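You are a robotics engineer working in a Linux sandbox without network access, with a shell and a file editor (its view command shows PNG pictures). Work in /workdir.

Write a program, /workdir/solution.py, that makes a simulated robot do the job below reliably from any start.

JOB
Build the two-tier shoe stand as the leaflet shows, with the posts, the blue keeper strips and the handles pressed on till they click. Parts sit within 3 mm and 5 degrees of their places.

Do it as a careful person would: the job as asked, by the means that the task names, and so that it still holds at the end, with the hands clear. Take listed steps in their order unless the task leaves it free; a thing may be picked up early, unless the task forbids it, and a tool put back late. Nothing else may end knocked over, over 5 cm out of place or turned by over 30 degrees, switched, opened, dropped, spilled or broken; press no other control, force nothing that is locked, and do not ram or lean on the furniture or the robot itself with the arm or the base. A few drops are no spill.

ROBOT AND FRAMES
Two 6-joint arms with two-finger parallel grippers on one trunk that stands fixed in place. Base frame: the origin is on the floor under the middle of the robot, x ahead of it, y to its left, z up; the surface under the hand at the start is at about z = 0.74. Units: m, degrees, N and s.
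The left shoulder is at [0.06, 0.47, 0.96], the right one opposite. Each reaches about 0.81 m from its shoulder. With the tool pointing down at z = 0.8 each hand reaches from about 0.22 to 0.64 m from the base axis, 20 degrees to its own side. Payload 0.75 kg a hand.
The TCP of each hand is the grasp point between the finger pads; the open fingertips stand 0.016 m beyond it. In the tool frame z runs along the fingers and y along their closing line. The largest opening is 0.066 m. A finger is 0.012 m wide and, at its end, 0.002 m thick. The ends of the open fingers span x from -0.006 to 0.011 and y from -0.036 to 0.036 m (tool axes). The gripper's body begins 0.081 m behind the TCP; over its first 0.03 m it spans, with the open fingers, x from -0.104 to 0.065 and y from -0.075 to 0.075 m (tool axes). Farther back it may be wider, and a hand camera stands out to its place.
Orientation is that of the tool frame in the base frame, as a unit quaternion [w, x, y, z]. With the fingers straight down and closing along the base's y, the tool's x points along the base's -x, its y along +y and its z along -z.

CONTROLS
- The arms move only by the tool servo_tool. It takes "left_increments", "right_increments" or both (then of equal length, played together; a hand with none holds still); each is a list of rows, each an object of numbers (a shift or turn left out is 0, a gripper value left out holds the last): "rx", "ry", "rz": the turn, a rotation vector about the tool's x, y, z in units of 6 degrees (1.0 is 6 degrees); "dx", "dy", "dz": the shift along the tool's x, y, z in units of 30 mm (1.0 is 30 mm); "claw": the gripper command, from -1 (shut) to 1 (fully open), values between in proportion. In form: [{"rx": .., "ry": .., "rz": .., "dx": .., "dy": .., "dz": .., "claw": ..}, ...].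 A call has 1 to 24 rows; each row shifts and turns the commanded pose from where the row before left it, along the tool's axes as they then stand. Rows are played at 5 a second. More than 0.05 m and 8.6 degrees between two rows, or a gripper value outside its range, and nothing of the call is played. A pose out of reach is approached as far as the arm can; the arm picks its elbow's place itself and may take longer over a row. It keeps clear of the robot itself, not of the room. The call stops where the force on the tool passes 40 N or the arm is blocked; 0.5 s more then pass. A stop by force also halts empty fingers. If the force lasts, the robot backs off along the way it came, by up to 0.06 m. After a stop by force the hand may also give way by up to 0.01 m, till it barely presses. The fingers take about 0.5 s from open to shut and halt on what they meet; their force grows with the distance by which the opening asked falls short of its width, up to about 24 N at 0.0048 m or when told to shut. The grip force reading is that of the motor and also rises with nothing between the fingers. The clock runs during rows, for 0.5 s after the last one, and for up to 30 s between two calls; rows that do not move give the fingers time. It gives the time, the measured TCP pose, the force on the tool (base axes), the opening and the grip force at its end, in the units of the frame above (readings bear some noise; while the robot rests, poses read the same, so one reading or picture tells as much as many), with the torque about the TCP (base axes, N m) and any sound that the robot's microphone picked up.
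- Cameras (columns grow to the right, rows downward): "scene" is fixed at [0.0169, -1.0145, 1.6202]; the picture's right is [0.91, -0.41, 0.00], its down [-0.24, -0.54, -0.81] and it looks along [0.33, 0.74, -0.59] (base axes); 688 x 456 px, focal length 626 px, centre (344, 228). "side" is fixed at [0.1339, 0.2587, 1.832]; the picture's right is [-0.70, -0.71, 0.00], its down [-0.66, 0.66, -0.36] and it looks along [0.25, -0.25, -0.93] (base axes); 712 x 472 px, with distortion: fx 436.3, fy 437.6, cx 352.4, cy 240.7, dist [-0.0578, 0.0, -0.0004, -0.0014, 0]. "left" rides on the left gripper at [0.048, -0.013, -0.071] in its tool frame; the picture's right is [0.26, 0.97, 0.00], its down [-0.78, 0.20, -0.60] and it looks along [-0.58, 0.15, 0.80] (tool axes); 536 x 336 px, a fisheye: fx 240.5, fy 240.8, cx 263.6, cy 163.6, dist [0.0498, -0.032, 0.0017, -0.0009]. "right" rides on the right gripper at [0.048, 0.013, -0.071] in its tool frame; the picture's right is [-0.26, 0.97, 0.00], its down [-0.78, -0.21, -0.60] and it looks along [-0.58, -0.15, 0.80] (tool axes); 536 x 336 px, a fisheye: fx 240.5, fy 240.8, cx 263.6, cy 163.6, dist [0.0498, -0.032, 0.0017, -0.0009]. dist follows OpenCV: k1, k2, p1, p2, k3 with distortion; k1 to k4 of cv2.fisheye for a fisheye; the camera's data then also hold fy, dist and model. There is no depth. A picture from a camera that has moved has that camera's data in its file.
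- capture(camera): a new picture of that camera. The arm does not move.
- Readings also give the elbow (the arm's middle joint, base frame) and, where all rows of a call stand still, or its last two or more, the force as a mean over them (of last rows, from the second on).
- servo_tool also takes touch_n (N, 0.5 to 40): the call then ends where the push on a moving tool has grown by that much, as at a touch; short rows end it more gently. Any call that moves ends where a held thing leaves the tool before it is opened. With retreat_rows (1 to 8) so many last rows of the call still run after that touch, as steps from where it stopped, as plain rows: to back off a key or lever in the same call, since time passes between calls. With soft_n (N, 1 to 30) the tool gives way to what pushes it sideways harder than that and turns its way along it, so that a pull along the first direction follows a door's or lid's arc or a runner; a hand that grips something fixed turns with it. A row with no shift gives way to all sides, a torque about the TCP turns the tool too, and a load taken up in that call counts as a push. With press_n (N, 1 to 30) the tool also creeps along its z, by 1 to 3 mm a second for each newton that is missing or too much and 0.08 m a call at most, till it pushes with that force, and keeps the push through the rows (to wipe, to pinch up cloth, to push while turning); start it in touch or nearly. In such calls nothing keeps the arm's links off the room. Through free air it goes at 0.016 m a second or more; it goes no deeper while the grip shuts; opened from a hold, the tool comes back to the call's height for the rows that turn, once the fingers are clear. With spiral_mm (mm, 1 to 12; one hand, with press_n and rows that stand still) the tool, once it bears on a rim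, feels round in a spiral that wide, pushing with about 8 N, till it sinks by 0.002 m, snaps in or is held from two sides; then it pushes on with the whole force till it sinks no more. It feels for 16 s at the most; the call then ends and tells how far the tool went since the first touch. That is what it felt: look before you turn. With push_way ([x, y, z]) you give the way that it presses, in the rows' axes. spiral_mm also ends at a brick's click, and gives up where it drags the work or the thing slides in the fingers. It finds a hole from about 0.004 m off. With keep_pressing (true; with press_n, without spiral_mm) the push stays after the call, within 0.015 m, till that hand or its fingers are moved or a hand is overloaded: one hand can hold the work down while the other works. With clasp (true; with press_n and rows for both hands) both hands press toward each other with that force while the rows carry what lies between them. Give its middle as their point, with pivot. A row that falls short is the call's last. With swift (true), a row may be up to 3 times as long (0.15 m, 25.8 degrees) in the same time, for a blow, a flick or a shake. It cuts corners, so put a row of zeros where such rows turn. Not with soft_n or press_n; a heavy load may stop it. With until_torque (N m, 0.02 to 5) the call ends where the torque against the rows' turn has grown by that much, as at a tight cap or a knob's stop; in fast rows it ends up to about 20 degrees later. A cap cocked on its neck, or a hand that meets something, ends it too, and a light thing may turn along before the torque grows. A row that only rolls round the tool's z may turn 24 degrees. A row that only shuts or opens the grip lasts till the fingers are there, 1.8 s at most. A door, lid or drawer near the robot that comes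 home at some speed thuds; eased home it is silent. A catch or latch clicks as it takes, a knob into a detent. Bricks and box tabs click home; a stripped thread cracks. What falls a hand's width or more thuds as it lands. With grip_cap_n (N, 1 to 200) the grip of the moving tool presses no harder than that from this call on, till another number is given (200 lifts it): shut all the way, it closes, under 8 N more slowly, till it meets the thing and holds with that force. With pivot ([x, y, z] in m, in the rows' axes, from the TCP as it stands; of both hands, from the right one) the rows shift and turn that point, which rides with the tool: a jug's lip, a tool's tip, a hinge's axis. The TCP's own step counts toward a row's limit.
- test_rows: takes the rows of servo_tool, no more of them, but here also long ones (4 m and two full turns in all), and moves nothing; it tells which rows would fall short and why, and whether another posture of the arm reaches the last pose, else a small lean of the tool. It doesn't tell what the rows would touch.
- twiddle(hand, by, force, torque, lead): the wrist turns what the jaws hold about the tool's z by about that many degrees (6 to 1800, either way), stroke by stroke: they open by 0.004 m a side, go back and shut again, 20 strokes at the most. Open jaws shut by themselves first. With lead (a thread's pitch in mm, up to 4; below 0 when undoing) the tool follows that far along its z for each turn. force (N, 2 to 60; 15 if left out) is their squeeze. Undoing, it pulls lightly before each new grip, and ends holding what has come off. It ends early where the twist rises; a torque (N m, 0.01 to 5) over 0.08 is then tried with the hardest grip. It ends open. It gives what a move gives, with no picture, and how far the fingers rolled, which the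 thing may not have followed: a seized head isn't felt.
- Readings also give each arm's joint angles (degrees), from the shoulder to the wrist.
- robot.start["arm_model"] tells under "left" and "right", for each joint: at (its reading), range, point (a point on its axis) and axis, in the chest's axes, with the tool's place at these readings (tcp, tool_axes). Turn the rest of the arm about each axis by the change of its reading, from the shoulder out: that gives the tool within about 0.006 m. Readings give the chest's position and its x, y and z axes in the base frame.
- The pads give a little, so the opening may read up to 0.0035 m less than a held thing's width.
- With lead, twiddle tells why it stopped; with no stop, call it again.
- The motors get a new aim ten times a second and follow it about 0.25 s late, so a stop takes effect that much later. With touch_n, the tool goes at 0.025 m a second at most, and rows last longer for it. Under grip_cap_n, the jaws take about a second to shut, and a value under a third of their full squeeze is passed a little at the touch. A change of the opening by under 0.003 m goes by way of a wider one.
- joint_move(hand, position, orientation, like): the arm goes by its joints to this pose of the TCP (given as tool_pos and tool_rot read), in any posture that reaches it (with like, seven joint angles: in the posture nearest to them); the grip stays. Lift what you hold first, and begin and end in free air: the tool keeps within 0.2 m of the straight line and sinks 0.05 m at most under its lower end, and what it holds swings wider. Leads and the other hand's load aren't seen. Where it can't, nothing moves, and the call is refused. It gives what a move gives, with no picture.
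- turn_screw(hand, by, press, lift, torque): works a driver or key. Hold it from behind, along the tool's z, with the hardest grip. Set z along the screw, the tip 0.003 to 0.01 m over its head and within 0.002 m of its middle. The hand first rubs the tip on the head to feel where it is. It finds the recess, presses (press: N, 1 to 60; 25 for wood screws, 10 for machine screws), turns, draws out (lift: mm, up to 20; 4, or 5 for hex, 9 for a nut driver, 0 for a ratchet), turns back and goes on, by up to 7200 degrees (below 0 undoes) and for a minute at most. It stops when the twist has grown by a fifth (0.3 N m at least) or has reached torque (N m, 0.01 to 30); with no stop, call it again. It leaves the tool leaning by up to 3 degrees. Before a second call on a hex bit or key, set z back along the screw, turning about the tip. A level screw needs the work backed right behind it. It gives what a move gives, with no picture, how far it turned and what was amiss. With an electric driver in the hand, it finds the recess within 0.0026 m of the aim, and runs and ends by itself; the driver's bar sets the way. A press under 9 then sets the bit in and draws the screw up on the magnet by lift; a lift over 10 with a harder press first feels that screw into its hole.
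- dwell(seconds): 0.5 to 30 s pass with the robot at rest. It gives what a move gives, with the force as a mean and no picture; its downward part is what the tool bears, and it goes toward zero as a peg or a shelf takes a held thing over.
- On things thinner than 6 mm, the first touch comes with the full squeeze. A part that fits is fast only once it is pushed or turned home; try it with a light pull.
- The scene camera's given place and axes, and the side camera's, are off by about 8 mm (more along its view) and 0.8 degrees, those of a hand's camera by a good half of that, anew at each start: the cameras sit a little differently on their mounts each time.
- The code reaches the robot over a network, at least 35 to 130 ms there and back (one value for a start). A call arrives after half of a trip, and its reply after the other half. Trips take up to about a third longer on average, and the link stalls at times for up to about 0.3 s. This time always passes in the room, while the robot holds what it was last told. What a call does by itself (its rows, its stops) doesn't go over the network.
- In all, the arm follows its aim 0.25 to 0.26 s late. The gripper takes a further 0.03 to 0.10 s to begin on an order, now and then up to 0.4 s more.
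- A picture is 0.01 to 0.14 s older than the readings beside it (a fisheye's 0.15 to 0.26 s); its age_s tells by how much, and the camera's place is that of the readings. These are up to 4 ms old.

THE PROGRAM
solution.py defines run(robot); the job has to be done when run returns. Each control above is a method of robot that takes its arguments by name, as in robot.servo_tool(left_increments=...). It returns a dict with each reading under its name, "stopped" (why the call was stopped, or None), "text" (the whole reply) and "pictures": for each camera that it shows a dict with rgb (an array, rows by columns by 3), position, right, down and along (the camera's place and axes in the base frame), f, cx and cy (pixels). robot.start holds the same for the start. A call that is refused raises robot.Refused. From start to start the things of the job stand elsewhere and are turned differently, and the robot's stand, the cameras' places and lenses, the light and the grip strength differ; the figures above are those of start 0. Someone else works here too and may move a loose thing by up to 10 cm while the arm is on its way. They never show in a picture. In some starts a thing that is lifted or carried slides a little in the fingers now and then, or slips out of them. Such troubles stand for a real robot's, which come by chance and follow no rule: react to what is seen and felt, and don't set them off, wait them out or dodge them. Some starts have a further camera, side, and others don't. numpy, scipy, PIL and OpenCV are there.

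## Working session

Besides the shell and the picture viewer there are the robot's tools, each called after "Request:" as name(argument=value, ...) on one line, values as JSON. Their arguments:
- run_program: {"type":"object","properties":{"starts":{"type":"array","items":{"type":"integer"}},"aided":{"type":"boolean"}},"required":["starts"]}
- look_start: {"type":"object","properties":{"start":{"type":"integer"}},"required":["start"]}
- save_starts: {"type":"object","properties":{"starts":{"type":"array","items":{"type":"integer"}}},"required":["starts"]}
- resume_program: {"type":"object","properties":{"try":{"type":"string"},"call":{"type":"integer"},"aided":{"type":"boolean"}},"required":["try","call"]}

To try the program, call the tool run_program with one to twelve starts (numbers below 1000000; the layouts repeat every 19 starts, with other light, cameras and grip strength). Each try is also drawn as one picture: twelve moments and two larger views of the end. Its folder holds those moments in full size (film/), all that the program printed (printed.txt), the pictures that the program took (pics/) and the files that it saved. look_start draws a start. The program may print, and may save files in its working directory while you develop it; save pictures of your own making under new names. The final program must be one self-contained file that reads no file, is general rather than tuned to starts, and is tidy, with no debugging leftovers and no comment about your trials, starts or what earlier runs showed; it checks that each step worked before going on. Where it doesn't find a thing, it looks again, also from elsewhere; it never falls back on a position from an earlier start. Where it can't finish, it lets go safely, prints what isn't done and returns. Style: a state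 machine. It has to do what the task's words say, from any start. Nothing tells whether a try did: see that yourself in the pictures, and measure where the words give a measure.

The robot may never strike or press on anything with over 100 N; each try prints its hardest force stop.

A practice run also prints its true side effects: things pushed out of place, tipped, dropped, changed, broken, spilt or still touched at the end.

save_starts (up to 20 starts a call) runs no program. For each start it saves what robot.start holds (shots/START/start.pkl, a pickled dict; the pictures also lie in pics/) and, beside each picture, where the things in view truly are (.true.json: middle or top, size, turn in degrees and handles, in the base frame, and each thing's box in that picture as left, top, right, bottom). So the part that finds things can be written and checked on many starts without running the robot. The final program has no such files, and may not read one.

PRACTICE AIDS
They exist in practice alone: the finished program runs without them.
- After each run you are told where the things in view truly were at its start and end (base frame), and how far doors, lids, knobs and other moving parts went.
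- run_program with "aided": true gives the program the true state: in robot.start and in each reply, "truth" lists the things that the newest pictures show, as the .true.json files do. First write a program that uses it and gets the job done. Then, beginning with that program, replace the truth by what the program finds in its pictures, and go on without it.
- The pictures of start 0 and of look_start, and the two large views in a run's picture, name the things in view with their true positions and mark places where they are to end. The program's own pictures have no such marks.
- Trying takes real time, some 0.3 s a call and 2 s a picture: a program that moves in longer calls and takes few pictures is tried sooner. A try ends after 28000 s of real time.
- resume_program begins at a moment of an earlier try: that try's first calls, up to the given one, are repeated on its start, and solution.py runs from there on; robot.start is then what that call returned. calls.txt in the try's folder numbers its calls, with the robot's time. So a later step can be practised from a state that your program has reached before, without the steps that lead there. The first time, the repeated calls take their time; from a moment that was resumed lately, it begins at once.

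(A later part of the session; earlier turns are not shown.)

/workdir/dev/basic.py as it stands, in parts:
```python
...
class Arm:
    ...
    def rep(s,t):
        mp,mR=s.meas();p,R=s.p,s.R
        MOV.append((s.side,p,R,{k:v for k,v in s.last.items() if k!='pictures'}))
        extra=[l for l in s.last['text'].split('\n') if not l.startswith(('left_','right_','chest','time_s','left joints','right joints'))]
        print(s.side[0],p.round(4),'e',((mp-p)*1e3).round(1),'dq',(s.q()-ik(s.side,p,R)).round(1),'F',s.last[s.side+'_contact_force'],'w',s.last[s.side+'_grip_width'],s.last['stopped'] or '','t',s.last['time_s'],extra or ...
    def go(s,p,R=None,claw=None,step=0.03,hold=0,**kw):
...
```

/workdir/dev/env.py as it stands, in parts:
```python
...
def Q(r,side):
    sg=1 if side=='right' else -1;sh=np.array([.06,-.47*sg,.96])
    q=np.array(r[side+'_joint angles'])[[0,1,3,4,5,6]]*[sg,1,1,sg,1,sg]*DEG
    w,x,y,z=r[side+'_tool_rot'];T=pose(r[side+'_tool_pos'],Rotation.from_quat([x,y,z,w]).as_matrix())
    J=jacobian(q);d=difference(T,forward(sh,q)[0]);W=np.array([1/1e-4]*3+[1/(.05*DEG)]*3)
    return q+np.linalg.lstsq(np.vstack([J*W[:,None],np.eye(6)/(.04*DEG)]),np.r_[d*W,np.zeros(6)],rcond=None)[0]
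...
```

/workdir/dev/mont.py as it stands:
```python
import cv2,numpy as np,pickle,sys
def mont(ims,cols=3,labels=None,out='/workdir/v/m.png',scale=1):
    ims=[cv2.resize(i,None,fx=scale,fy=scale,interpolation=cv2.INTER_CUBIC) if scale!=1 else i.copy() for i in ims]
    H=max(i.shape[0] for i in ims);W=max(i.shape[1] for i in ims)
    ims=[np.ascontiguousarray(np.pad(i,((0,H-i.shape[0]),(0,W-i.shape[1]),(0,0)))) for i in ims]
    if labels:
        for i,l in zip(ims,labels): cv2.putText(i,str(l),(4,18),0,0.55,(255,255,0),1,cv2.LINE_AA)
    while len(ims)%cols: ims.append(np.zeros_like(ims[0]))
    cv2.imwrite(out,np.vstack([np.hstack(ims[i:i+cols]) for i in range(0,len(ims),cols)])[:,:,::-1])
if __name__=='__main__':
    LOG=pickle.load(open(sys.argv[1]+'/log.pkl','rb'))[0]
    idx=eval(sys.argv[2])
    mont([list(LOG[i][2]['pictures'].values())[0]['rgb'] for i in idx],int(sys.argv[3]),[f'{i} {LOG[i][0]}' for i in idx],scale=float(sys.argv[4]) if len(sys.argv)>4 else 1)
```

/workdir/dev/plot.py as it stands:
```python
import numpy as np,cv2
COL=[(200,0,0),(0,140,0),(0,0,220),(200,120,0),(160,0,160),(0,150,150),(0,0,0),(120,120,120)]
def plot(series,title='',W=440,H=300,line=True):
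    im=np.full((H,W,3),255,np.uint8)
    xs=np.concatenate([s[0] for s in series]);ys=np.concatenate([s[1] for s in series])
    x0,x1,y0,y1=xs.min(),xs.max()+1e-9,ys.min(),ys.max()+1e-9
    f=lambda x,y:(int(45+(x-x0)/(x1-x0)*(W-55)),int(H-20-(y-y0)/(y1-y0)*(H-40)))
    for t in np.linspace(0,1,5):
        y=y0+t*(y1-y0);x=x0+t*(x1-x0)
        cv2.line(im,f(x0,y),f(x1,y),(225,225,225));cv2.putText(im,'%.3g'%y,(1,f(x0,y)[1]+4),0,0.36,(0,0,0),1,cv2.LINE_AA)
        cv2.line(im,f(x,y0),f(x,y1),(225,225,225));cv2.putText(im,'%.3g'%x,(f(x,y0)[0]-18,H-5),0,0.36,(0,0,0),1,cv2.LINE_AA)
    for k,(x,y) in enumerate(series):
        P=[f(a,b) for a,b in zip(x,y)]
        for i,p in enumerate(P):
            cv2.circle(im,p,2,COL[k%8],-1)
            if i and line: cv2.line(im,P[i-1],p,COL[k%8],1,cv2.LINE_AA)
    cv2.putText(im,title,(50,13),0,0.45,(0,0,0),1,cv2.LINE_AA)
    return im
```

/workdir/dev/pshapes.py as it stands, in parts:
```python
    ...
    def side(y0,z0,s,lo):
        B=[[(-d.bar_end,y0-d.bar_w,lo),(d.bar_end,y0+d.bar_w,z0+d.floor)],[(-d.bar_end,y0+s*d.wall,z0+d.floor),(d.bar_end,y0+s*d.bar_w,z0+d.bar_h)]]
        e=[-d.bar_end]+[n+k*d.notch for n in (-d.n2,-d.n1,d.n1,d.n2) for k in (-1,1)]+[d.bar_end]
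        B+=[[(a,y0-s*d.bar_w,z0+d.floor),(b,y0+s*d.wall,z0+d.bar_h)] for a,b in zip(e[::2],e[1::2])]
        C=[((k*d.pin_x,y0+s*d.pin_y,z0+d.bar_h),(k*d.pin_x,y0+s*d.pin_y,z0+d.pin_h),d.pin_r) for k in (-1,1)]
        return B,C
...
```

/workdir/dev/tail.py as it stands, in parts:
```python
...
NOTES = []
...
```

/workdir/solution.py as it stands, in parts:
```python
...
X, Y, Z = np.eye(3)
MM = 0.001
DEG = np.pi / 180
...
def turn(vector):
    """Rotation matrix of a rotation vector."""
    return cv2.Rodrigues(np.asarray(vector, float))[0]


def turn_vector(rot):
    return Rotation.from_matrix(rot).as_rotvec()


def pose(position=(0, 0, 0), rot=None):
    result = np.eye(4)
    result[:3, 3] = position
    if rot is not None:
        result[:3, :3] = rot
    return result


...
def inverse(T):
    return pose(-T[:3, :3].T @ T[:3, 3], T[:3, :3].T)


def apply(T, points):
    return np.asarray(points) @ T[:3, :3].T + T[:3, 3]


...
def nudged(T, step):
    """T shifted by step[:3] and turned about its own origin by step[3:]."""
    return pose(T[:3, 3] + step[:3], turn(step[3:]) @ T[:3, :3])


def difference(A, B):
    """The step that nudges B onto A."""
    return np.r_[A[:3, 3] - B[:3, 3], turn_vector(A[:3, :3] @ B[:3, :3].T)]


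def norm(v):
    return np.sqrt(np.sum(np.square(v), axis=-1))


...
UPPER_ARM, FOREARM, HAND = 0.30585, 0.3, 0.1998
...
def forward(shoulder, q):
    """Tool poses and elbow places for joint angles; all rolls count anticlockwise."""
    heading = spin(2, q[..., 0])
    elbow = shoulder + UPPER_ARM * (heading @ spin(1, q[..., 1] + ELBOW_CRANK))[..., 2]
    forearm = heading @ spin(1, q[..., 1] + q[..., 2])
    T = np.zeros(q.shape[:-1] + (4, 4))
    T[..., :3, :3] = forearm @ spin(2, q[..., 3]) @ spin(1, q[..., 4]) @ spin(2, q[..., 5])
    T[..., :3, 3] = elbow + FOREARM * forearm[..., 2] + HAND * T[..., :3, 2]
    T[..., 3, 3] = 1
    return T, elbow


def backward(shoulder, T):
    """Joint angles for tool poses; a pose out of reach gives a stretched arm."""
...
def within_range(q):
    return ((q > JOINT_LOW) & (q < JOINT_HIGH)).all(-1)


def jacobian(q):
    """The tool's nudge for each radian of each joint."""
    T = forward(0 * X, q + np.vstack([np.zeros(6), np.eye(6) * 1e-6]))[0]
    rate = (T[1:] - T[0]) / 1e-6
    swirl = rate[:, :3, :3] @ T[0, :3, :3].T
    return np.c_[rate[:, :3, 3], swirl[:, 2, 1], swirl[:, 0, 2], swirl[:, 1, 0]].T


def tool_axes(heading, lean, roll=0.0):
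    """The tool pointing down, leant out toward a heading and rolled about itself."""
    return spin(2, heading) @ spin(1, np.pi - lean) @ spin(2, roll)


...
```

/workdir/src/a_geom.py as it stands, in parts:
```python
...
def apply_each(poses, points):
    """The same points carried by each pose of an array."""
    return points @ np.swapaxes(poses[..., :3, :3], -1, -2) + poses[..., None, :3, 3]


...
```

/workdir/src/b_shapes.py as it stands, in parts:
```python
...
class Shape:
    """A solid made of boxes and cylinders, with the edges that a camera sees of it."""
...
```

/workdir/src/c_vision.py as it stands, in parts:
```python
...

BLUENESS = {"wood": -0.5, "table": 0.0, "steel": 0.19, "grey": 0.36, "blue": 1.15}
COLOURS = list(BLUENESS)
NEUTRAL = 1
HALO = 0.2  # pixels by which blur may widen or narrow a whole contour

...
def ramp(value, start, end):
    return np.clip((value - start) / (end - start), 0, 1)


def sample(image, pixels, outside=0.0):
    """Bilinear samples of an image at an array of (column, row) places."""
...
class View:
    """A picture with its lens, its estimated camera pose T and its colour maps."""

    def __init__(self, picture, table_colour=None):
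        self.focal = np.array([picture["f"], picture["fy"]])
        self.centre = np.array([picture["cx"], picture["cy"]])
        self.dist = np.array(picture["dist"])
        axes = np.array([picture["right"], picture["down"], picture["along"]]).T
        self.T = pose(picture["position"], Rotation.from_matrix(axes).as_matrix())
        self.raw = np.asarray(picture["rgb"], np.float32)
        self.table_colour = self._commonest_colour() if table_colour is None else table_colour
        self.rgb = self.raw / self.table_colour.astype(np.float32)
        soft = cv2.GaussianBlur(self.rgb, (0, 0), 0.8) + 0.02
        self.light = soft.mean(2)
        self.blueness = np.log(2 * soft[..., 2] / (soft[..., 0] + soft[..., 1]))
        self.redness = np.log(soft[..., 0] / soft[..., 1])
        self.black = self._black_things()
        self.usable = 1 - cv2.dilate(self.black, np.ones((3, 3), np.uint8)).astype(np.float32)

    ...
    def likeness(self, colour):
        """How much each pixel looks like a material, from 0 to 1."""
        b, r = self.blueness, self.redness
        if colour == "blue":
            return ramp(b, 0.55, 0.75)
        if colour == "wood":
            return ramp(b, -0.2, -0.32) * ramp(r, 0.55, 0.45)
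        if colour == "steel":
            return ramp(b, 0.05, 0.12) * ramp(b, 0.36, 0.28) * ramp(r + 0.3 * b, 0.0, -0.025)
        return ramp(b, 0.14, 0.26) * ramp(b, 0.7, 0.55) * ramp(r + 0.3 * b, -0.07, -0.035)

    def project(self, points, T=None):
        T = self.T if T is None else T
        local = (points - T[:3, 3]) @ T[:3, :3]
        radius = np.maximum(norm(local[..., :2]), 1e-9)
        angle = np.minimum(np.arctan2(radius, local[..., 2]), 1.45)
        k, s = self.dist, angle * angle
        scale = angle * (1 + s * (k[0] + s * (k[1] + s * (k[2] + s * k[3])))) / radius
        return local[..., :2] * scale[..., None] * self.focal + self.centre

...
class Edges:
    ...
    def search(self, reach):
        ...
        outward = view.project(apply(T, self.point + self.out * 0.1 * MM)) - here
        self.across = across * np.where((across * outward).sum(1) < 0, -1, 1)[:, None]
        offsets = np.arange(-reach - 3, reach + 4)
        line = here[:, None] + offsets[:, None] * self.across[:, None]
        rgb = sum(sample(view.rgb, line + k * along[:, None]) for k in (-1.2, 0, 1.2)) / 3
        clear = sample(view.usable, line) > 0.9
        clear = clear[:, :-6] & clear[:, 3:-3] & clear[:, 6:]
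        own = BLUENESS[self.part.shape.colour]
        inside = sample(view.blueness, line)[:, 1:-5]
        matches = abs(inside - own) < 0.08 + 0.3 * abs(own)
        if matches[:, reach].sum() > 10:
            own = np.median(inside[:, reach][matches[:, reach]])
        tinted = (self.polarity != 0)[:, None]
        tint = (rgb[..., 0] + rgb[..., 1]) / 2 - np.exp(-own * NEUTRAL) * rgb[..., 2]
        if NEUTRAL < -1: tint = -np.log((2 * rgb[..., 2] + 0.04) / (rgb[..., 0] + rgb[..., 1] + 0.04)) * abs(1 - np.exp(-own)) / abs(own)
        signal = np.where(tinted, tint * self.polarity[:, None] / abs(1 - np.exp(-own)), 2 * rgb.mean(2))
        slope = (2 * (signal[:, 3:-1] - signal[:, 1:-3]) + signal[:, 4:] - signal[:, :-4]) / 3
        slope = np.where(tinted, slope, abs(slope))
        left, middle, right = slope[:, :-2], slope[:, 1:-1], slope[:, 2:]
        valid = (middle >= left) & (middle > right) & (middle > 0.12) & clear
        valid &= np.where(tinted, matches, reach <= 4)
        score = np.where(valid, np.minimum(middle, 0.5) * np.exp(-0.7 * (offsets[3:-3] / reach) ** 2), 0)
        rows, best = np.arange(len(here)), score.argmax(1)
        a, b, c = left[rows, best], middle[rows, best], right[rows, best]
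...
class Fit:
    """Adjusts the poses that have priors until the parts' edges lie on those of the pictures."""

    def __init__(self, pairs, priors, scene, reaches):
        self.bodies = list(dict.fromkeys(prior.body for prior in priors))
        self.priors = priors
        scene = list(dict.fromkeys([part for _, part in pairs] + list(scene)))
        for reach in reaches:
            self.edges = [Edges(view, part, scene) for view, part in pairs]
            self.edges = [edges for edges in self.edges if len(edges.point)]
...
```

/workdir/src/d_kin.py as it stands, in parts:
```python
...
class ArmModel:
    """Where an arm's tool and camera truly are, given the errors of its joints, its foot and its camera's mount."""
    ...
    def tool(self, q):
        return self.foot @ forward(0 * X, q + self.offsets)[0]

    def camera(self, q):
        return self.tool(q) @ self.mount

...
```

View /workdir/v/m.png

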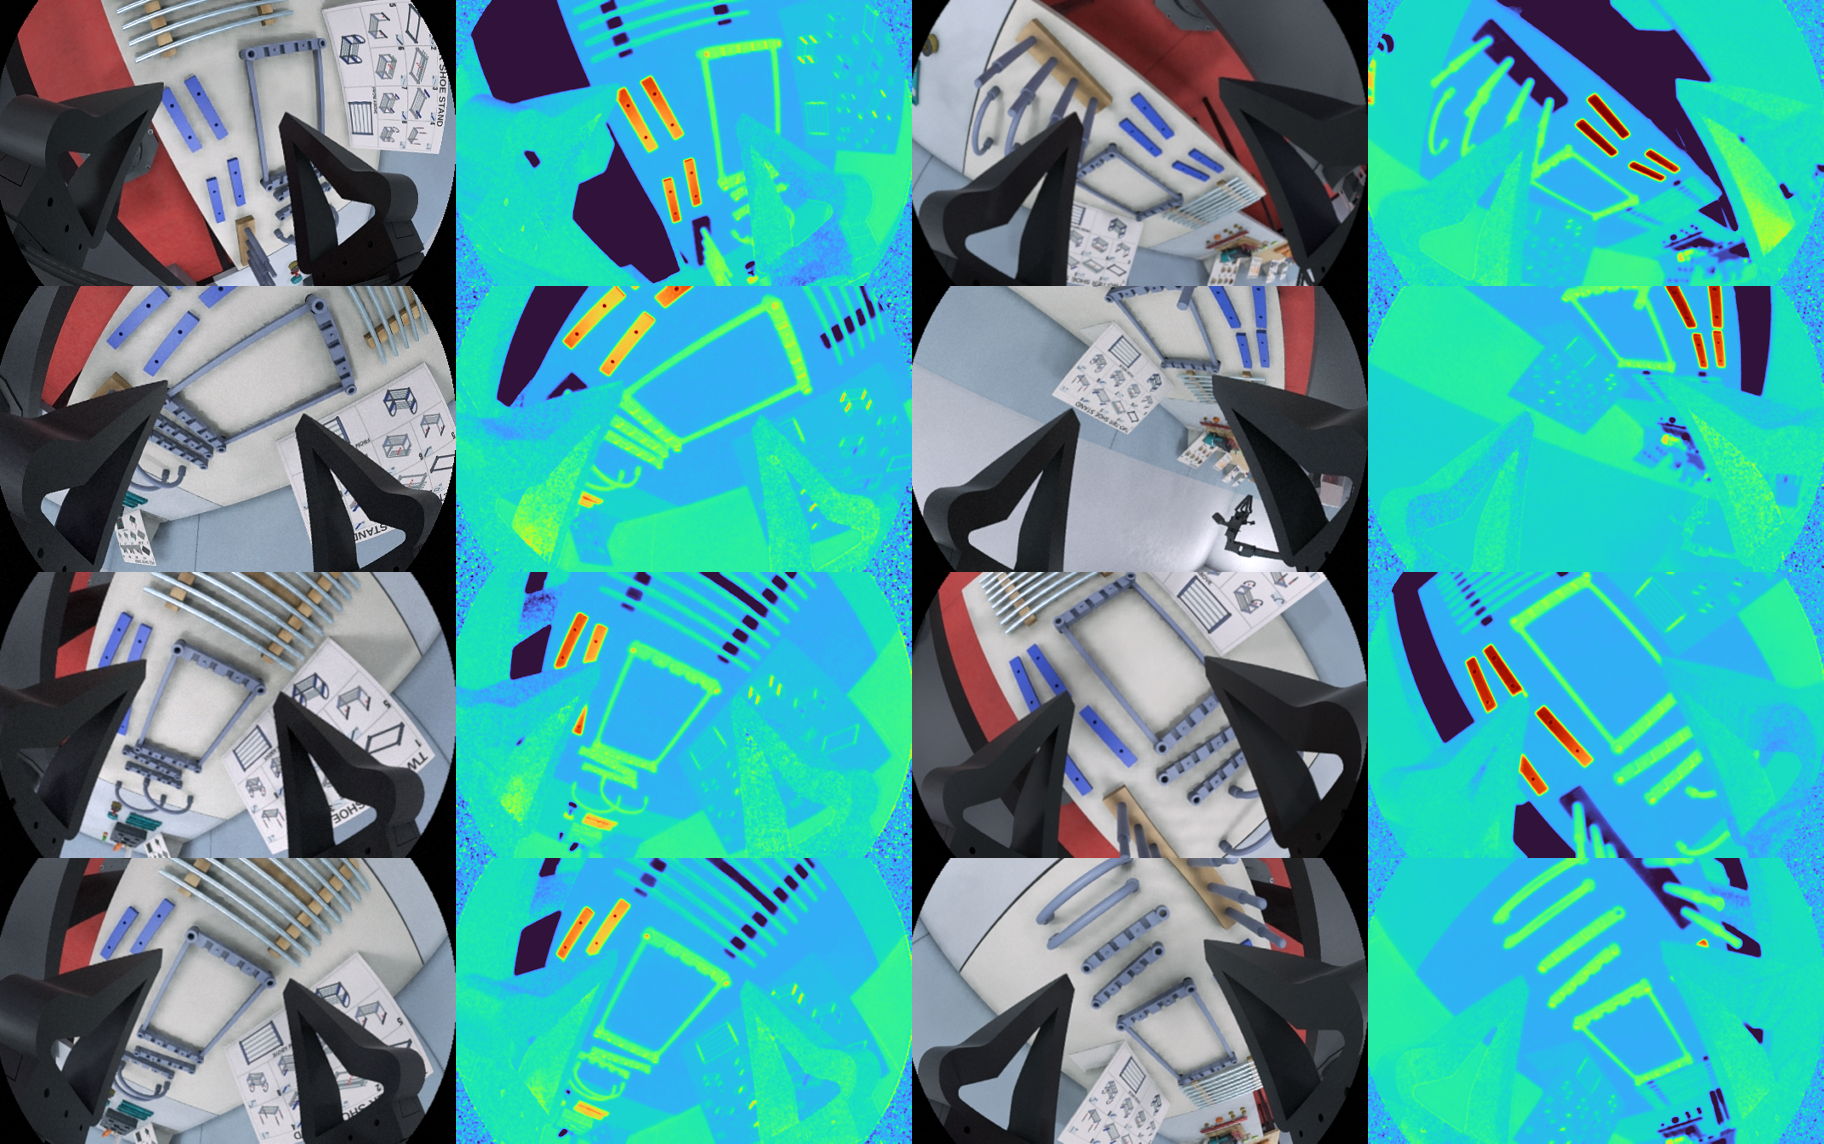

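```bash
cd /workdir; python3 - <<'E'
s=open('/workdir/src/c_vision.py').read()
s=s.replace('"steel": 0.19, "grey": 0.36, "blue": 1.15','"steel": 0.14, "grey": 0.26, "blue": 0.8').replace('NEUTRAL = 1\n','')
a=s.index('        if NEUTRAL < -1');b=s.index('        signal = np.where')
s=s[:a]+s[b:]
s=s.replace('own * NEUTRAL','0.75 * own')
a=s.index('        if colour == "blue"');b=s.index('    def project')
s=s[:a]+'''        if colour == "blue":
            return ramp(b, 0.38, 0.52)
        if colour == "wood":
            return ramp(b, -0.15, -0.28) * ramp(r, 0.5, 0.35)
        if colour == "steel":
            return ramp(b - r, 0.08, 0.17) * ramp(b, 0.25, 0.2) * ramp(r + 0.4 * b, -0.005, -0.025)
        return ramp(b, 0.12, 0.19) * ramp(b, 0.55, 0.42) * ramp(self.light, 1.1, 0.9)

'''+s[b:]
s=s.replace('''        inside = sample(view.blueness, line)[:, 1:-5]
        matches = abs(inside - own) < 0.08 + 0.3 * abs(own)
''','''        inside = sample(view.blueness, line - 0.5 * self.across[:, None])
        inside = np.where(abs(inside[:, :-6] - own) < abs(inside[:, 2:-4] - own), inside[:, :-6], inside[:, 2:-4])
        matches = abs(inside - own) < 0.03 + 0.35 * abs(own)
''')
s=s.replace('def __init__(self, picture, table_colour=None):','def __init__(self, picture, table_colour=None, joints=None):\n        self.joints = joints')
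open('/workdir/src/c_vision.py','w').write(s)
E
cat > src/bb_parts.py <<'E'
# ---------------------------------------------- the kit (dimensions in mm)

HALF_DEPTH, HALF_WIDTH = 90, 155  # from the stand's middle to the posts
POCKETS, PINS, ENDS = (-54, -18, 18, 54), (-36, 36), (-HALF_DEPTH, HALF_DEPTH)
POCKET_FLOOR, BAR_TOP, RING_TOP, PIN_TOP = 10, 20.7, 26, 28
LOWER_TIER = 10.3
POST_FOOT, POST_SHOULDER, POST_TOP = 18, 139, 183.2
UPPER_TIER = LOWER_TIER + RING_TOP - POST_FOOT + POST_SHOULDER
ROD_RADIUS, ROD_END = 5, 162
STRIP_TOP = 12.6


def mm(*values):
    return np.array(values, float) * MM


def upright(x, y, low, high, radius):
    return mm(x, y, low), mm(x, y, high), radius * MM


def side_bar(y, z, outward):
    """Boxes and cylinders of a bar whose pockets are walled on the outward side."""
    def box(x0, x1, y0, y1, z0, z1):
        return mm((x0, y + outward * y0, z + z0), (x1, y + outward * y1, z + z1))

    cuts = [-82] + [x + side for x in POCKETS for side in (-5.7, 5.7)] + [82]
    boxes = [box(-82, 82, -12, 12, 1, POCKET_FLOOR), box(-82, 82, 8, 12, POCKET_FLOOR, BAR_TOP)]
    boxes += [box(a, b, -12, 8, POCKET_FLOOR, BAR_TOP) for a, b in zip(cuts[::2], cuts[1::2])]
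    pins = [upright(x, y, z + BAR_TOP, z + PIN_TOP, 2.7) for x in PINS]
    return boxes, pins + [upright(x, y, z / 2, z + RING_TOP, 11.8) for x in ENDS]


def base_frame():
    left, right = (side_bar(side * HALF_WIDTH, LOWER_TIER, side) for side in (1, -1))
    rails = [mm((x - 5.9, -HALF_WIDTH, 12), (x + 5.9, HALF_WIDTH, 22)) for x in ENDS]
    return left[0] + right[0] + rails, left[1] + right[1]


def arch(angle):
    return mm(HALF_DEPTH * np.cos(angle), 0, 29.5 + 62.4 * np.sin(angle))


FRAME = Shape("base frame", "grey", *base_frame(), step=3 * MM)
BAR = Shape("side bar", "grey", *side_bar(0, 0, 1))
ROD = Shape("rod", "steel", cylinders=[(mm(-ROD_END, 0, 0), mm(ROD_END, 0, 0), ROD_RADIUS * MM)], step=3 * MM)
STRIP = Shape("keeper strip", "blue", [mm((-69, -12, 0), (69, 12, STRIP_TOP))],
              holes=[(mm(x, 0, STRIP_TOP), Z, 3.1 * MM) for x in PINS])
POST = Shape("post", "grey", cylinders=[upright(0, 0, 0, POST_FOOT, 5.9), upright(0, 0, POST_FOOT, POST_SHOULDER, 8.7),
                                        upright(0, 0, POST_SHOULDER, POST_TOP, 5.9)])
HANDLE = Shape("handle", "grey", cylinders=[upright(x, 0, 0, 27, 11.6) for x in ENDS],
               tube=([arch(angle) for angle in np.linspace(0, np.pi, 21)], 7.7 * MM))


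E
cat > src/g_arm.py <<'E'

# ------------------------------------------------------------------ the arms

OPEN = 0.066
PAD_X = 3.5 * MM  # the middle of the finger pads, across the tool


class Setback(Exception):
    """A step that did not work."""


def hand_spheres(opening):
    """Centres and radii of spheres that fill the hand; each radius includes the room that this bit needs."""
    finger = mm((1.5, 1.5, 13.5, 2.2), (6, 1.5, 13.5, 2.2), (-1, 3, 6, 3.5), (7.5, 3, 6, 3.5), (-3, 5, -4, 6),
                (8.5, 5, -4, 6), (-5, 9, -17, 10), (9, 9, -17, 10), (-8, 13, -35, 15), (14, 13, -35, 16),
                (-10, 16, -58, 20), (16, 16, -58, 22))
    finger[:, 1] += opening / 2
    body = [(0, y, -98, 28) for y in (-58, -30, 30, 58)] + [(46, y, -85, 28) for y in (-13, 13)]
    body += [(0, 0, z, 48) for z in (-115, -155, -200)] + [(-50, 0, -135, 28)]
    body += [(-80, y, -122, 36) for y in (-14, 14)]
    return np.vstack([finger, finger * (1, -1, 1, 1), mm(*body)])


def joint_lag(q, way):
    """How far friction and weight keep each joint from its aim after it has moved that way."""
    wrist = forward(0 * X, q)[0] @ (0, 0, -HAND, 1)
    lifting = 0.9 + 8 * norm(wrist[:2]) ** 2
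    return DEG * np.where(way > 0, (-0.13, 0.2, -0.05, -0.16, -0.16, -0.14), (0.13, lifting, 0.75, 0.16, 0.16, 0.14))


class Arm:
    """One arm: its readings, its calibrated model, its camera and what it holds."""

    def __init__(self, robot, side, readings):
        self.robot, self.side, self.readings = robot, side, readings
        self.sign = 1 if side == "left" else -1
        self.shoulder = np.array(readings["chest position"]) + (0.06, 0.47 * self.sign, 0)
        picture = robot.start["pictures"][side]
        self.model = ArmModel(self.shoulder, inverse(self.stated_pose()) @ View(picture).T)
        self.aim, self.way = self.joints(), np.ones(6)
        self.opening = OPEN
        self.table_colour = None
        self.load = self.grasp = None

    def read(self, name):
        return np.array(self.readings[f"{self.side}_{name}"])

    def stated_pose(self):
        return pose(self.read("tool_pos"), Rotation.from_quat(np.roll(self.read("tool_rot"), -1)).as_matrix())

    def joints(self):
        """The joint angles, refined by the finer reading of the tool's pose."""
        q = self.read("joint angles")[[0, 1, 3, 4, 5, 6]] * np.where([1, 0, 0, 1, 0, 1], -self.sign, 1) * DEG
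        weights = np.repeat([7.0, 0.8], 3)
        miss = difference(self.stated_pose(), forward(self.shoulder, q)[0]) * weights
        slopes = jacobian(q) * weights[:, None]
        return q + np.linalg.solve(slopes.T @ slopes + np.eye(6), slopes.T @ miss)

    @property
    def T(self):
        return self.model.tool(self.joints())

    def spheres(self, q, opening=None):
        """Centres and radii of spheres that fill the hand and the arm in an array of postures."""
        hand = hand_spheres(self.opening if opening is None else opening)
        T, elbow = forward(0 * X, q + self.model.offsets)
        shares = np.linspace(0, 0.85, 7)[:, None]
        elbow, wrist = elbow[..., None, :], apply_each(T, -HAND * Z[None])
        centres = np.concatenate([apply_each(T, hand[:, :3]), elbow + shares * (wrist - elbow)], axis=-2)
        return apply(self.model.foot, centres), np.r_[hand[:, 3], np.full(len(shares), 0.05)]

    def hold(self, part):
        """Notes that the part, as it now stands, is fast in this hand."""
        self.load, self.grasp = part, inverse(part.T) @ self.T

    def _note(self, reply):
        self.readings.update(reply)
        if self.load:
            self.load.T = self.T @ inverse(self.grasp)
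        return reply

    def look(self):
        view = View(self.robot.capture(camera=self.side)["pictures"][self.side], self.table_colour, self.joints())
        view.T = self.model.camera(view.joints)
        return view

    def restate_aim(self):
        """Gives the aim as an absolute pose, so that errors of the relative steps don't pile up."""
        T = forward(self.shoulder, self.aim)[0]
        quaternion = np.roll(Rotation.from_matrix(T[:3, :3]).as_quat(), 1)
        try:
            self._note(self.robot.joint_move(hand=self.side, position=T[:3, 3].tolist(),
                                             orientation=quaternion.tolist()))
        except self.robot.Refused:
            self._note(self.robot.dwell(seconds=0.5))

    def play(self, aims, opening=None):
        """Sends the motors through these joint aims, one a row, and tells whether something clicked."""
        poses = forward(self.shoulder, np.vstack([self.aim, aims]))[0]
        rows = []
        for step in inverse(poses[:-1]) @ poses[1:]:
            shift, spun = step[:3, 3] / 0.03, turn_vector(step[:3, :3]) / (6 * DEG)
            count = int(max(norm(shift), norm(spun)) / 1.4) + 1
            rows += [np.r_[turn(-spun * 6 * DEG * k / count) @ shift, spun] / count for k in range(count)]
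        rows = [dict(zip(("dx", "dy", "dz", "rx", "ry", "rz"), row.tolist())) for row in rows]
        if opening is not None:
            rows[0]["claw"], self.opening = 2 * opening / OPEN - 1, opening
        self.aim, clicked = np.array(aims[-1]), False
        for first in range(0, len(rows), 24):
            reply = self._note(self.robot.servo_tool(**{f"{self.side}_increments": rows[first:first + 24]}))
            clicked |= "click" in reply["text"]
            if reply["stopped"]:
                self.aim = self.joints()
                raise Setback(f"the {self.side} arm was stopped: {reply['stopped']}")
        return clicked

    def follow(self, postures, opening=None):
        """Goes through the postures, one a row, leading each joint by its expected lag."""
        aims, last = [], self.joints()
        for q in postures:
            self.way = np.where(abs(q - last) > 0.05 * DEG, np.sign(q - last), self.way)
            aims.append(q - joint_lag(q, self.way))
            last = q
        return self.play(aims, opening)

    def line(self, goal, step=12 * MM, opening=None):
        """Moves the tool straight to a pose."""
        start = self.T
        change = difference(goal, start)
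        count = int(max(norm(change[:3]) / step, norm(change[3:]) / (4 * DEG))) + 1
        poses = np.array([nudged(start, change * (k + 1) / count) for k in range(count)])
        return self.follow(self.model.joints(poses), opening)

    def correct(self, goal, gain=0.85):
        """Shifts the aim by what the tool is still off a nearby pose."""
        q = self.joints()
        miss = self.model.joints(goal) - q
        way = np.where(abs(miss) > np.array([0.03, 0.2, 0.08, 0.08, 0.08, 0.08]) * DEG, np.sign(miss), self.way)
        reversal = 0.8 * (joint_lag(q, self.way) - joint_lag(q, way))
        self.way = way
        return self.play([self.aim + gain * miss + reversal] * 2)

    def settle(self, goal, points, tolerance, height_tolerance=1.5 * MM, tries=4):
        """Corrects the pose until these points of the tool are near their places."""
        for _ in range(tries):
            miss = apply(goal, points) - apply(self.T, points)
            if norm(miss[:, :2]).max() < tolerance and abs(miss[:, 2]).max() < height_tolerance:
                return
            self.correct(goal)

    def set_opening(self, opening):
        self.play([self.aim] * 3, opening)
        self.opening = max(opening, float(self.read("grip_width")))

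E
cat > /tmp/exp.py <<'E'
LIMIT=500
SURVEY=[(0.36,0.03,1.0,-10,0,0),(0.43,0.09,1.0,45,12,-35),(0.41,0.12,1.05,0,0,80),(0.45,0.25,1.02,0,0,-15),(0.49,0.41,1.02,0,0,-85),
        (0.40,0.20,1.03,55,35,0),(0.26,0.2,1.05,0,0,-10),(0.28,0.42,1.07,0,-8,-25)]
def run(robot):
    rd=dict(robot.start);arms=[Arm(robot,s,rd) for s in ('left','right')]
    def post(a,p):
        x,y,z,h,l,r=p;return a.model.joints(pose((x,y*a.sign,z),tool_axes(-a.sign*h*DEG,l*DEG,-a.sign*r*DEG)))
    def go(a,q):
        q0=a.joints();n=int(max(abs(q-q0).max()/(7*DEG),norm(a.model.tool(q)[:3,3]-a.T[:3,3])/.035))+1
        a.follow(np.linspace(q0,q,n+1)[1:]);a.restate_aim()
    for a in arms: a.restate_aim()
    go(arms[1],post(arms[1],SURVEY[-1]))
    for a in arms:
        for p in SURVEY:
            go(a,post(a,p));r=robot.capture(camera=a.side);NOTES.append((a.side,a.joints(),r['pictures'][a.side]))
    a=arms[0];q0=a.aim.copy()
    for i in range(24):
        a.aim=q0+np.array([-1,1,-1,1,1,1])*i*.15*DEG;a.restate_aim();NOTES.append(('jm',a.joints(),a.aim.copy()))
E
cat > dev/mock.py <<'E'
import sys,pickle,numpy as np,os
sys.path.insert(0,'/workdir');os.chdir('/tmp')
import solution as S
class R:
    Refused=KeyError
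    def __init__(s,st):
        s.start=pickle.load(open(f'/workdir/shots/{st}/start.pkl','rb'));s.rd=dict(s.start);s.T={};s.n=0
        for sd in ('left','right'): s.T[sd]=S.pose(s.rd[sd+'_tool_pos'],S.Rotation.from_quat(np.roll(s.rd[sd+'_tool_rot'],-1)).as_matrix())
    def rep(s):
        for sd,sg in (('left',1),('right',-1)):
            T=s.T[sd];q=S.backward(np.array([.06,.47*sg,.96]),T)
            if not S.within_range(q): print('range',sd,np.round(q/S.DEG))
            s.rd.update({sd+'_tool_pos':T[:3,3].tolist(),sd+'_tool_rot':np.roll(S.Rotation.from_matrix(T[:3,:3]).as_quat(),1).tolist(),sd+'_joint angles':np.insert(q/S.DEG*np.where([1,0,0,1,0,1],-sg,1),2,0).tolist()})
        return {**s.rd,'stopped':None,'text':''}
    def servo_tool(s,**k):
        for sd in s.T:
            for r in k.get(sd+'_increments',[]):
                d=np.array([r['d'+c] for c in 'xyz'])*.03;w=np.array([r['r'+c] for c in 'xyz'])*6*S.DEG
                assert S.norm(d)<.05 and S.norm(w)<8.6*S.DEG;s.T[sd]=s.T[sd]@S.pose(d,S.turn(w));s.n+=1
        return s.rep()
    def joint_move(s,hand,position,orientation):
        T=S.pose(position,S.Rotation.from_quat(np.roll(orientation,-1)).as_matrix())
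        if S.norm(S.difference(T,s.T[hand]))>3e-3: print('drift',S.difference(T,s.T[hand]))
        s.T[hand]=T;return s.rep()
    def capture(s,camera): return s.start
r=R(0);S.run(r);print('rows',r.n)
E
cat src/*.py /tmp/exp.py dev/tail.py > solution.py; timeout 100 python3 dev/mock.py
```

```text
drift [ 0.00023675 -0.00011192  0.00018766  0.00276674  0.00203752 -0.00518203]
drift [ 0.00023804 -0.00011395  0.00018832  0.00276651  0.00203852 -0.00517457]
drift [ 0.00023931 -0.000116    0.00018897  0.0027663   0.00203952 -0.00516706]
drift [ 0.00024057 -0.00011808  0.00018963  0.00276611  0.00204051 -0.00515953]
drift [ 0.00024181 -0.00012018  0.00019028  0.00276594  0.00204149 -0.00515195]
drift [ 0.00024303 -0.00012229  0.00019092  0.00276579  0.00204247 -0.00514434]
drift [ 0.00024424 -0.00012443  0.00019157  0.00276566  0.00204343 -0.0051367 ]
drift [ 0.00024544 -0.0001266   0.00019221  0.00276555  0.00204439 -0.00512902]
drift [ 0.00024662 -0.00012878  0.00019284  0.00276546  0.00204533 -0.0051213 ]
drift [ 0.00024778 -0.00013098  0.00019348  0.00276539  0.00204627 -0.00511355]
drift [ 0.00024893 -0.00013321  0.00019411  0.00276534  0.0020472  -0.00510576]
drift [ 0.00025006 -0.00013546  0.00019474  0.00276532  0.00204812 -0.00509793]
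drift [ 0.00025117 -0.00013772  0.00019536  0.00276531  0.00204903 -0.00509007]
drift [ 0.00025227 -0.00014001  0.00019598  0.00276532  0.00204992 -0.00508218]
drift [ 0.00025335 -0.00014232  0.0001966   0.00276535  0.00205081 -0.00507425]
drift [ 0.00025441 -0.00014465  0.00019721  0.0027654   0.00205168 -0.00506629]
drift [ 0.00025545 -0.000147    0.00019782  0.00276548  0.00205255 -0.00505829]
drift [ 0.00025648 -0.00014937  0.00019843  0.00276557  0.0020534  -0.00505025]
drift [ 0.00025749 -0.00015177  0.00019903  0.00276568  0.00205424 -0.00504218]
drift [ 0.00025848 -0.00015418  0.00019963  0.00276581  0.00205507 -0.00503408]
drift [ 0.00025946 -0.00015661  0.00020023  0.00276595  0.00205588 -0.00502594]
drift [ 0.00026041 -0.00015906  0.00020082  0.00276612  0.00205669 -0.00501776]
drift [ 0.00026135 -0.00016153  0.00020141  0.00276631  0.00205747 -0.00500956]
real 0 s, cpu 1 s
rows 220
```

Request:
run_program(starts=[22,23,25,28,30,34])

```text
start 22: the program ran to its end; ended at 92 s after 76 calls; force stops 0; side effects: none; picture: runs/008_start22/film.png
truly, at the start (base frame, m): stand base frame middle [0.543, 0.001, 0.759], turned -90.0 degrees; steel rod middle [0.521, 0.425, 0.757], turned -1.0 degrees; steel rod middle [0.521, 0.394, 0.757], turned -1.0 degrees; steel rod middle [0.52, 0.363, 0.757], turned -1.0 degrees; steel rod middle [0.519, 0.332, 0.757], turned -1.0 degrees; steel rod middle [0.519, 0.301, 0.757], turned -1.0 degrees; steel rod middle [0.518, 0.27, 0.757], turned -1.0 degrees; steel rod middle [0.517, 0.239, 0.757], turned -1.0 degrees; steel rod middle [0.517, 0.208, 0.757], turned -1.0 degrees; notched side bar middle [0.523, -0.201, 0.754], turned -87.0 degrees; notched side bar middle [0.569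, -0.288, 0.754], turned -100.0 degrees; corner post middle [0.367, -0.278, 0.838], turned 99.0 degrees; corner post middle [0.375, -0.333, 0.838], turned 99.0 degrees; corner post middle [0.383, -0.387, 0.838], turned 99.0 degrees; corner post middle [0.391, -0.441, 0.838], turned 99.0 degrees; arched handle middle [0.541, -0.365, 0.789], turned -95.0 degrees
truly, at the end (base frame, m): stand base frame middle [0.543, 0.001, 0.759], turned -90.0 degrees; steel rod middle [0.521, 0.425, 0.757], turned -1.0 degrees; steel rod middle [0.521, 0.394, 0.757], turned -1.0 degrees; steel rod middle [0.52, 0.363, 0.757], turned -1.0 degrees; steel rod middle [0.519, 0.332, 0.757], turned -1.0 degrees; steel rod middle [0.519, 0.301, 0.757], turned -1.0 degrees; steel rod middle [0.518, 0.27, 0.757], turned -1.0 degrees; steel rod middle [0.517, 0.239, 0.757], turned -1.0 degrees; steel rod middle [0.517, 0.208, 0.757], turned -1.0 degrees; notched side bar middle [0.523, -0.201, 0.754], turned -87.0 degrees; notched side bar middle [0.569, -0.288, 0.754], turned -100.0 degrees; corner post middle [0.367, -0.278, 0.838], turned 99.0 degrees; corner post middle [0.375, -0.333, 0.838], turned 99.0 degrees; corner post middle [0.383, -0.387, 0.838], turned 99.0 degrees; corner post middle [0.391, -0.441, 0.838], turned 99.0 degrees; arched handle middle [0.541, -0.365, 0.789], turned -95.0 degrees
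real 103 s, cpu 1 s

start 23: the program ran to its end; ended at 93 s after 76 calls; force stops 0; side effects: none; picture: runs/008_start23/film.png
truly, at the start (base frame, m): stand base frame middle [0.509, 0.176, 0.759], turned -86.0 degrees; steel rod middle [0.462, 0.599, 0.757], turned 0.0 degrees; steel rod middle [0.462, 0.568, 0.757], turned 0.0 degrees; steel rod middle [0.463, 0.537, 0.757], turned 0.0 degrees; steel rod middle [0.463, 0.506, 0.757], turned 0.0 degrees; steel rod middle [0.463, 0.475, 0.757], turned 0.0 degrees; steel rod middle [0.463, 0.444, 0.757], turned 0.0 degrees; steel rod middle [0.463, 0.413, 0.757], turned 0.0 degrees; steel rod middle [0.464, 0.382, 0.757], turned 0.0 degrees; notched side bar middle [0.563, -0.057, 0.754], turned -107.0 degrees; notched side bar middle [0.499, -0.155, 0.754], turned -87.0 degrees; corner post middle [0.347, -0.114, 0.838], turned 83.0 degrees; corner post middle [0.34, -0.168, 0.838], turned 83.0 degrees; corner post middle [0.333, -0.223, 0.838], turned 83.0 degrees; corner post middle [0.326, -0.277, 0.838], turned 83.0 degrees; arched handle middle [0.546, -0.217, 0.789], turned -93.0 degrees
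truly, at the end (base frame, m): stand base frame middle [0.509, 0.176, 0.759], turned -86.0 degrees; steel rod middle [0.462, 0.599, 0.757], turned 0.0 degrees; steel rod middle [0.462, 0.568, 0.757], turned 0.0 degrees; steel rod middle [0.463, 0.537, 0.757], turned 0.0 degrees; steel rod middle [0.463, 0.506, 0.757], turned 0.0 degrees; steel rod middle [0.463, 0.475, 0.757], turned 0.0 degrees; steel rod middle [0.463, 0.444, 0.757], turned 0.0 degrees; steel rod middle [0.463, 0.413, 0.757], turned 0.0 degrees; steel rod middle [0.464, 0.382, 0.757], turned 0.0 degrees; notched side bar middle [0.563, -0.057, 0.754], turned -107.0 degrees; notched side bar middle [0.499, -0.155, 0.754], turned -87.0 degrees; corner post middle [0.347, -0.114, 0.838], turned 83.0 degrees; corner post middle [0.34, -0.168, 0.838], turned 83.0 degrees; corner post middle [0.333, -0.223, 0.838], turned 83.0 degrees; corner post middle [0.326, -0.277, 0.838], turned 83.0 degrees; arched handle middle [0.546, -0.217, 0.789], turned -93.0 degrees
real 99 s, cpu 1 s

start 25: the program ran to its end; ended at 92 s after 76 calls; force stops 0; side effects: none; picture: runs/008_start25/film.png
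truly, at the start (base frame, m): stand base frame middle [0.571, 0.15, 0.759], turned -81.0 degrees; steel rod middle [0.494, 0.588, 0.757], turned -2.0 degrees; steel rod middle [0.493, 0.557, 0.757], turned -2.0 degrees; steel rod middle [0.492, 0.526, 0.757], turned -2.0 degrees; steel rod middle [0.491, 0.495, 0.757], turned -2.0 degrees; steel rod middle [0.49, 0.464, 0.757], turned -2.0 degrees; steel rod middle [0.489, 0.433, 0.757], turned -2.0 degrees; steel rod middle [0.489, 0.402, 0.757], turned -2.0 degrees; steel rod middle [0.488, 0.371, 0.757], turned -2.0 degrees; notched side bar middle [0.571, -0.078, 0.754], turned -90.0 degrees; notched side bar middle [0.641, -0.149, 0.754], turned -94.0 degrees; corner post middle [0.386, -0.075, 0.838], turned 89.0 degrees; corner post middle [0.384, -0.13, 0.838], turned 89.0 degrees; corner post middle [0.383, -0.185, 0.838], turned 89.0 degrees; corner post middle [0.382, -0.24, 0.838], turned 89.0 degrees; arched handle middle [0.598, -0.221, 0.789], turned -91.0 degrees
truly, at the end (base frame, m): stand base frame middle [0.571, 0.15, 0.759], turned -81.0 degrees; steel rod middle [0.494, 0.588, 0.757], turned -2.0 degrees; steel rod middle [0.493, 0.557, 0.757], turned -2.0 degrees; steel rod middle [0.492, 0.526, 0.757], turned -2.0 degrees; steel rod middle [0.491, 0.495, 0.757], turned -2.0 degrees; steel rod middle [0.49, 0.464, 0.757], turned -2.0 degrees; steel rod middle [0.489, 0.433, 0.757], turned -2.0 degrees; steel rod middle [0.489, 0.402, 0.757], turned -2.0 degrees; steel rod middle [0.488, 0.371, 0.757], turned -2.0 degrees; notched side bar middle [0.571, -0.078, 0.754], turned -90.0 degrees; notched side bar middle [0.641, -0.149, 0.754], turned -94.0 degrees; corner post middle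 [0.386, -0.075, 0.838], turned 89.0 degrees; corner post middle [0.384, -0.13, 0.838], turned 89.0 degrees; corner post middle [0.383, -0.185, 0.838], turned 89.0 degrees; corner post middle [0.382, -0.24, 0.838], turned 89.0 degrees; arched handle middle [0.598, -0.221, 0.789], turned -91.0 degrees
real 102 s, cpu 1 s

start 28: the program ran to its end; ended at 89 s after 76 calls; force stops 0; side effects: none; picture: runs/008_start28/film.png
truly, at the start (base frame, m): stand base frame middle [0.595, 0.162, 0.759], turned -92.0 degrees; steel rod middle [0.494, 0.588, 0.757], turned -4.0 degrees; steel rod middle [0.492, 0.557, 0.757], turned -4.0 degrees; steel rod middle [0.49, 0.526, 0.757], turned -4.0 degrees; steel rod middle [0.488, 0.495, 0.757], turned -4.0 degrees; steel rod middle [0.486, 0.464, 0.757], turned -4.0 degrees; steel rod middle [0.484, 0.433, 0.757], turned -4.0 degrees; steel rod middle [0.482, 0.402, 0.757], turned -4.0 degrees; steel rod middle [0.48, 0.371, 0.757], turned -4.0 degrees; notched side bar middle [0.564, -0.057, 0.754], turned -91.0 degrees; notched side bar middle [0.598, -0.121, 0.754], turned 95.0 degrees; corner post middle [0.387, -0.064, 0.838], turned 77.0 degrees; corner post middle [0.375, -0.118, 0.838], turned 77.0 degrees; corner post middle [0.362, -0.171, 0.838], turned 77.0 degrees; corner post middle [0.349, -0.225, 0.838], turned 77.0 degrees; arched handle middle [0.649, -0.182, 0.789], turned -83.0 degrees
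truly, at the end (base frame, m): stand base frame middle [0.595, 0.162, 0.759], turned -92.0 degrees; steel rod middle [0.494, 0.588, 0.757], turned -4.0 degrees; steel rod middle [0.492, 0.557, 0.757], turned -4.0 degrees; steel rod middle [0.49, 0.526, 0.757], turned -4.0 degrees; steel rod middle [0.488, 0.495, 0.757], turned -4.0 degrees; steel rod middle [0.486, 0.464, 0.757], turned -4.0 degrees; steel rod middle [0.484, 0.433, 0.757], turned -4.0 degrees; steel rod middle [0.482, 0.402, 0.757], turned -4.0 degrees; steel rod middle [0.48, 0.371, 0.757], turned -4.0 degrees; notched side bar middle [0.564, -0.057, 0.754], turned -91.0 degrees; notched side bar middle [0.598, -0.121, 0.754], turned 95.0 degrees; corner post middle [0.387, -0.064, 0.838], turned 77.0 degrees; corner post middle [0.375, -0.118, 0.838], turned 77.0 degrees; corner post middle [0.362, -0.171, 0.838], turned 77.0 degrees; corner post middle [0.349, -0.225, 0.838], turned 77.0 degrees; arched handle middle [0.649, -0.182, 0.789], turned -83.0 degrees
real 97 s, cpu 1 s

start 30: the program ran to its end; ended at 88 s after 76 calls; force stops 0; side effects: none; picture: runs/008_start30/film.png
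truly, at the start (base frame, m): stand base frame middle [0.553, 0.008, 0.759], turned -84.0 degrees; steel rod middle [0.475, 0.442, 0.757], turned 3.0 degrees; steel rod middle [0.477, 0.411, 0.757], turned 3.0 degrees; steel rod middle [0.479, 0.38, 0.757], turned 3.0 degrees; steel rod middle [0.48, 0.349, 0.757], turned 3.0 degrees; steel rod middle [0.482, 0.318, 0.757], turned 3.0 degrees; steel rod middle [0.484, 0.287, 0.757], turned 3.0 degrees; steel rod middle [0.485, 0.256, 0.757], turned 3.0 degrees; steel rod middle [0.487, 0.225, 0.757], turned 3.0 degrees; notched side bar middle [0.549, -0.218, 0.754], turned -79.0 degrees; notched side bar middle [0.591, -0.301, 0.754], turned -94.0 degrees; corner post middle [0.365, -0.206, 0.838], turned 95.0 degrees; corner post middle [0.371, -0.261, 0.838], turned 95.0 degrees; corner post middle [0.376, -0.316, 0.838], turned 95.0 degrees; corner post middle [0.381, -0.371, 0.838], turned 95.0 degrees; arched handle middle [0.673, -0.36, 0.789], turned -87.0 degrees
truly, at the end (base frame, m): stand base frame middle [0.553, 0.008, 0.759], turned -84.0 degrees; steel rod middle [0.475, 0.442, 0.757], turned 3.0 degrees; steel rod middle [0.477, 0.411, 0.757], turned 3.0 degrees; steel rod middle [0.479, 0.38, 0.757], turned 3.0 degrees; steel rod middle [0.48, 0.349, 0.757], turned 3.0 degrees; steel rod middle [0.482, 0.318, 0.757], turned 3.0 degrees; steel rod middle [0.484, 0.287, 0.757], turned 3.0 degrees; steel rod middle [0.485, 0.256, 0.757], turned 3.0 degrees; steel rod middle [0.487, 0.225, 0.757], turned 3.0 degrees; notched side bar middle [0.549, -0.218, 0.754], turned -79.0 degrees; notched side bar middle [0.591, -0.301, 0.754], turned -94.0 degrees; corner post middle [0.365, -0.206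, 0.838], turned 95.0 degrees; corner post middle [0.371, -0.261, 0.838], turned 95.0 degrees; corner post middle [0.376, -0.316, 0.838], turned 95.0 degrees; corner post middle [0.381, -0.371, 0.838], turned 95.0 degrees; arched handle middle [0.673, -0.36, 0.789], turned -87.0 degrees
real 101 s, cpu 1 s

start 34: the program ran to its end; ended at 86 s after 76 calls; force stops 0; side effects: none; picture: runs/008_start34/film.png
truly, at the start (base frame, m): stand base frame middle [0.553, -0.036, 0.759], turned -89.0 degrees; steel rod middle [0.517, 0.396, 0.757], turned -2.0 degrees; steel rod middle [0.516, 0.365, 0.757], turned -2.0 degrees; steel rod middle [0.515, 0.334, 0.757], turned -2.0 degrees; steel rod middle [0.514, 0.303, 0.757], turned -2.0 degrees; steel rod middle [0.513, 0.272, 0.757], turned -2.0 degrees; steel rod middle [0.512, 0.241, 0.757], turned -2.0 degrees; steel rod middle [0.511, 0.21, 0.757], turned -2.0 degrees; steel rod middle [0.51, 0.179, 0.757], turned -2.0 degrees; notched side bar middle [0.548, -0.261, 0.754], turned -96.0 degrees; notched side bar middle [0.533, -0.344, 0.754], turned -85.0 degrees; corner post middle [0.361, -0.314, 0.838], turned 87.0 degrees; corner post middle [0.358, -0.369, 0.838], turned 87.0 degrees; corner post middle [0.355, -0.424, 0.838], turned 87.0 degrees; corner post middle [0.352, -0.479, 0.838], turned 87.0 degrees; arched handle middle [0.652, -0.423, 0.789], turned -89.0 degrees
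truly, at the end (base frame, m): stand base frame middle [0.553, -0.036, 0.759], turned -89.0 degrees; steel rod middle [0.517, 0.396, 0.757], turned -2.0 degrees; steel rod middle [0.516, 0.365, 0.757], turned -2.0 degrees; steel rod middle [0.515, 0.334, 0.757], turned -2.0 degrees; steel rod middle [0.514, 0.303, 0.757], turned -2.0 degrees; steel rod middle [0.513, 0.272, 0.757], turned -2.0 degrees; steel rod middle [0.512, 0.241, 0.757], turned -2.0 degrees; steel rod middle [0.511, 0.21, 0.757], turned -2.0 degrees; steel rod middle [0.51, 0.179, 0.757], turned -2.0 degrees; notched side bar middle [0.548, -0.261, 0.754], turned -96.0 degrees; notched side bar middle [0.533, -0.344, 0.754], turned -85.0 degrees; corner post middle [0.361, -0.314, 0.838], turned 87.0 degrees; corner post middle [0.358, -0.369, 0.838], turned 87.0 degrees; corner post middle [0.355, -0.424, 0.838], turned 87.0 degrees; corner post middle [0.352, -0.479, 0.838], turned 87.0 degrees; arched handle middle [0.652, -0.423, 0.789], turned -89.0 degrees
real 92 s, cpu 1 s
```

```bash
cd /workdir; cat > /tmp/a.py <<'E'
exec(open('dev/env.py').read())
for st in (22,23,25):
    log,N=pickle.load(open(f'runs/008_start{st}/log.pkl','rb'))
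    E=np.array([n[1]-n[2] for n in N if n[0]=='jm'])/DEG;print(np.round(np.diff(E[12:],axis=0).std(0),3),np.round(E[12:].mean(0),2),[l[2]['refused'] for l in log if 'refused' in l[2]][:2])
mont([n[2]['rgb'] for n in N if n[0]!='jm'],4,scale=.75)
E
python3 /tmp/a.py
```

```text
[0.166 0.126 0.115 0.172 0.129 0.175] [ 0.11 -0.    0.71 -0.13 -0.22 -0.11] []
[0.15  0.13  0.11  0.15  0.179 0.115] [ 0.14 -0.08  0.8  -0.09 -0.18 -0.27] []
[0.114 0.153 0.125 0.086 0.157 0.202] [ 0.3  -0.13  0.76 -0.19 -0.26 -0.15] []
```

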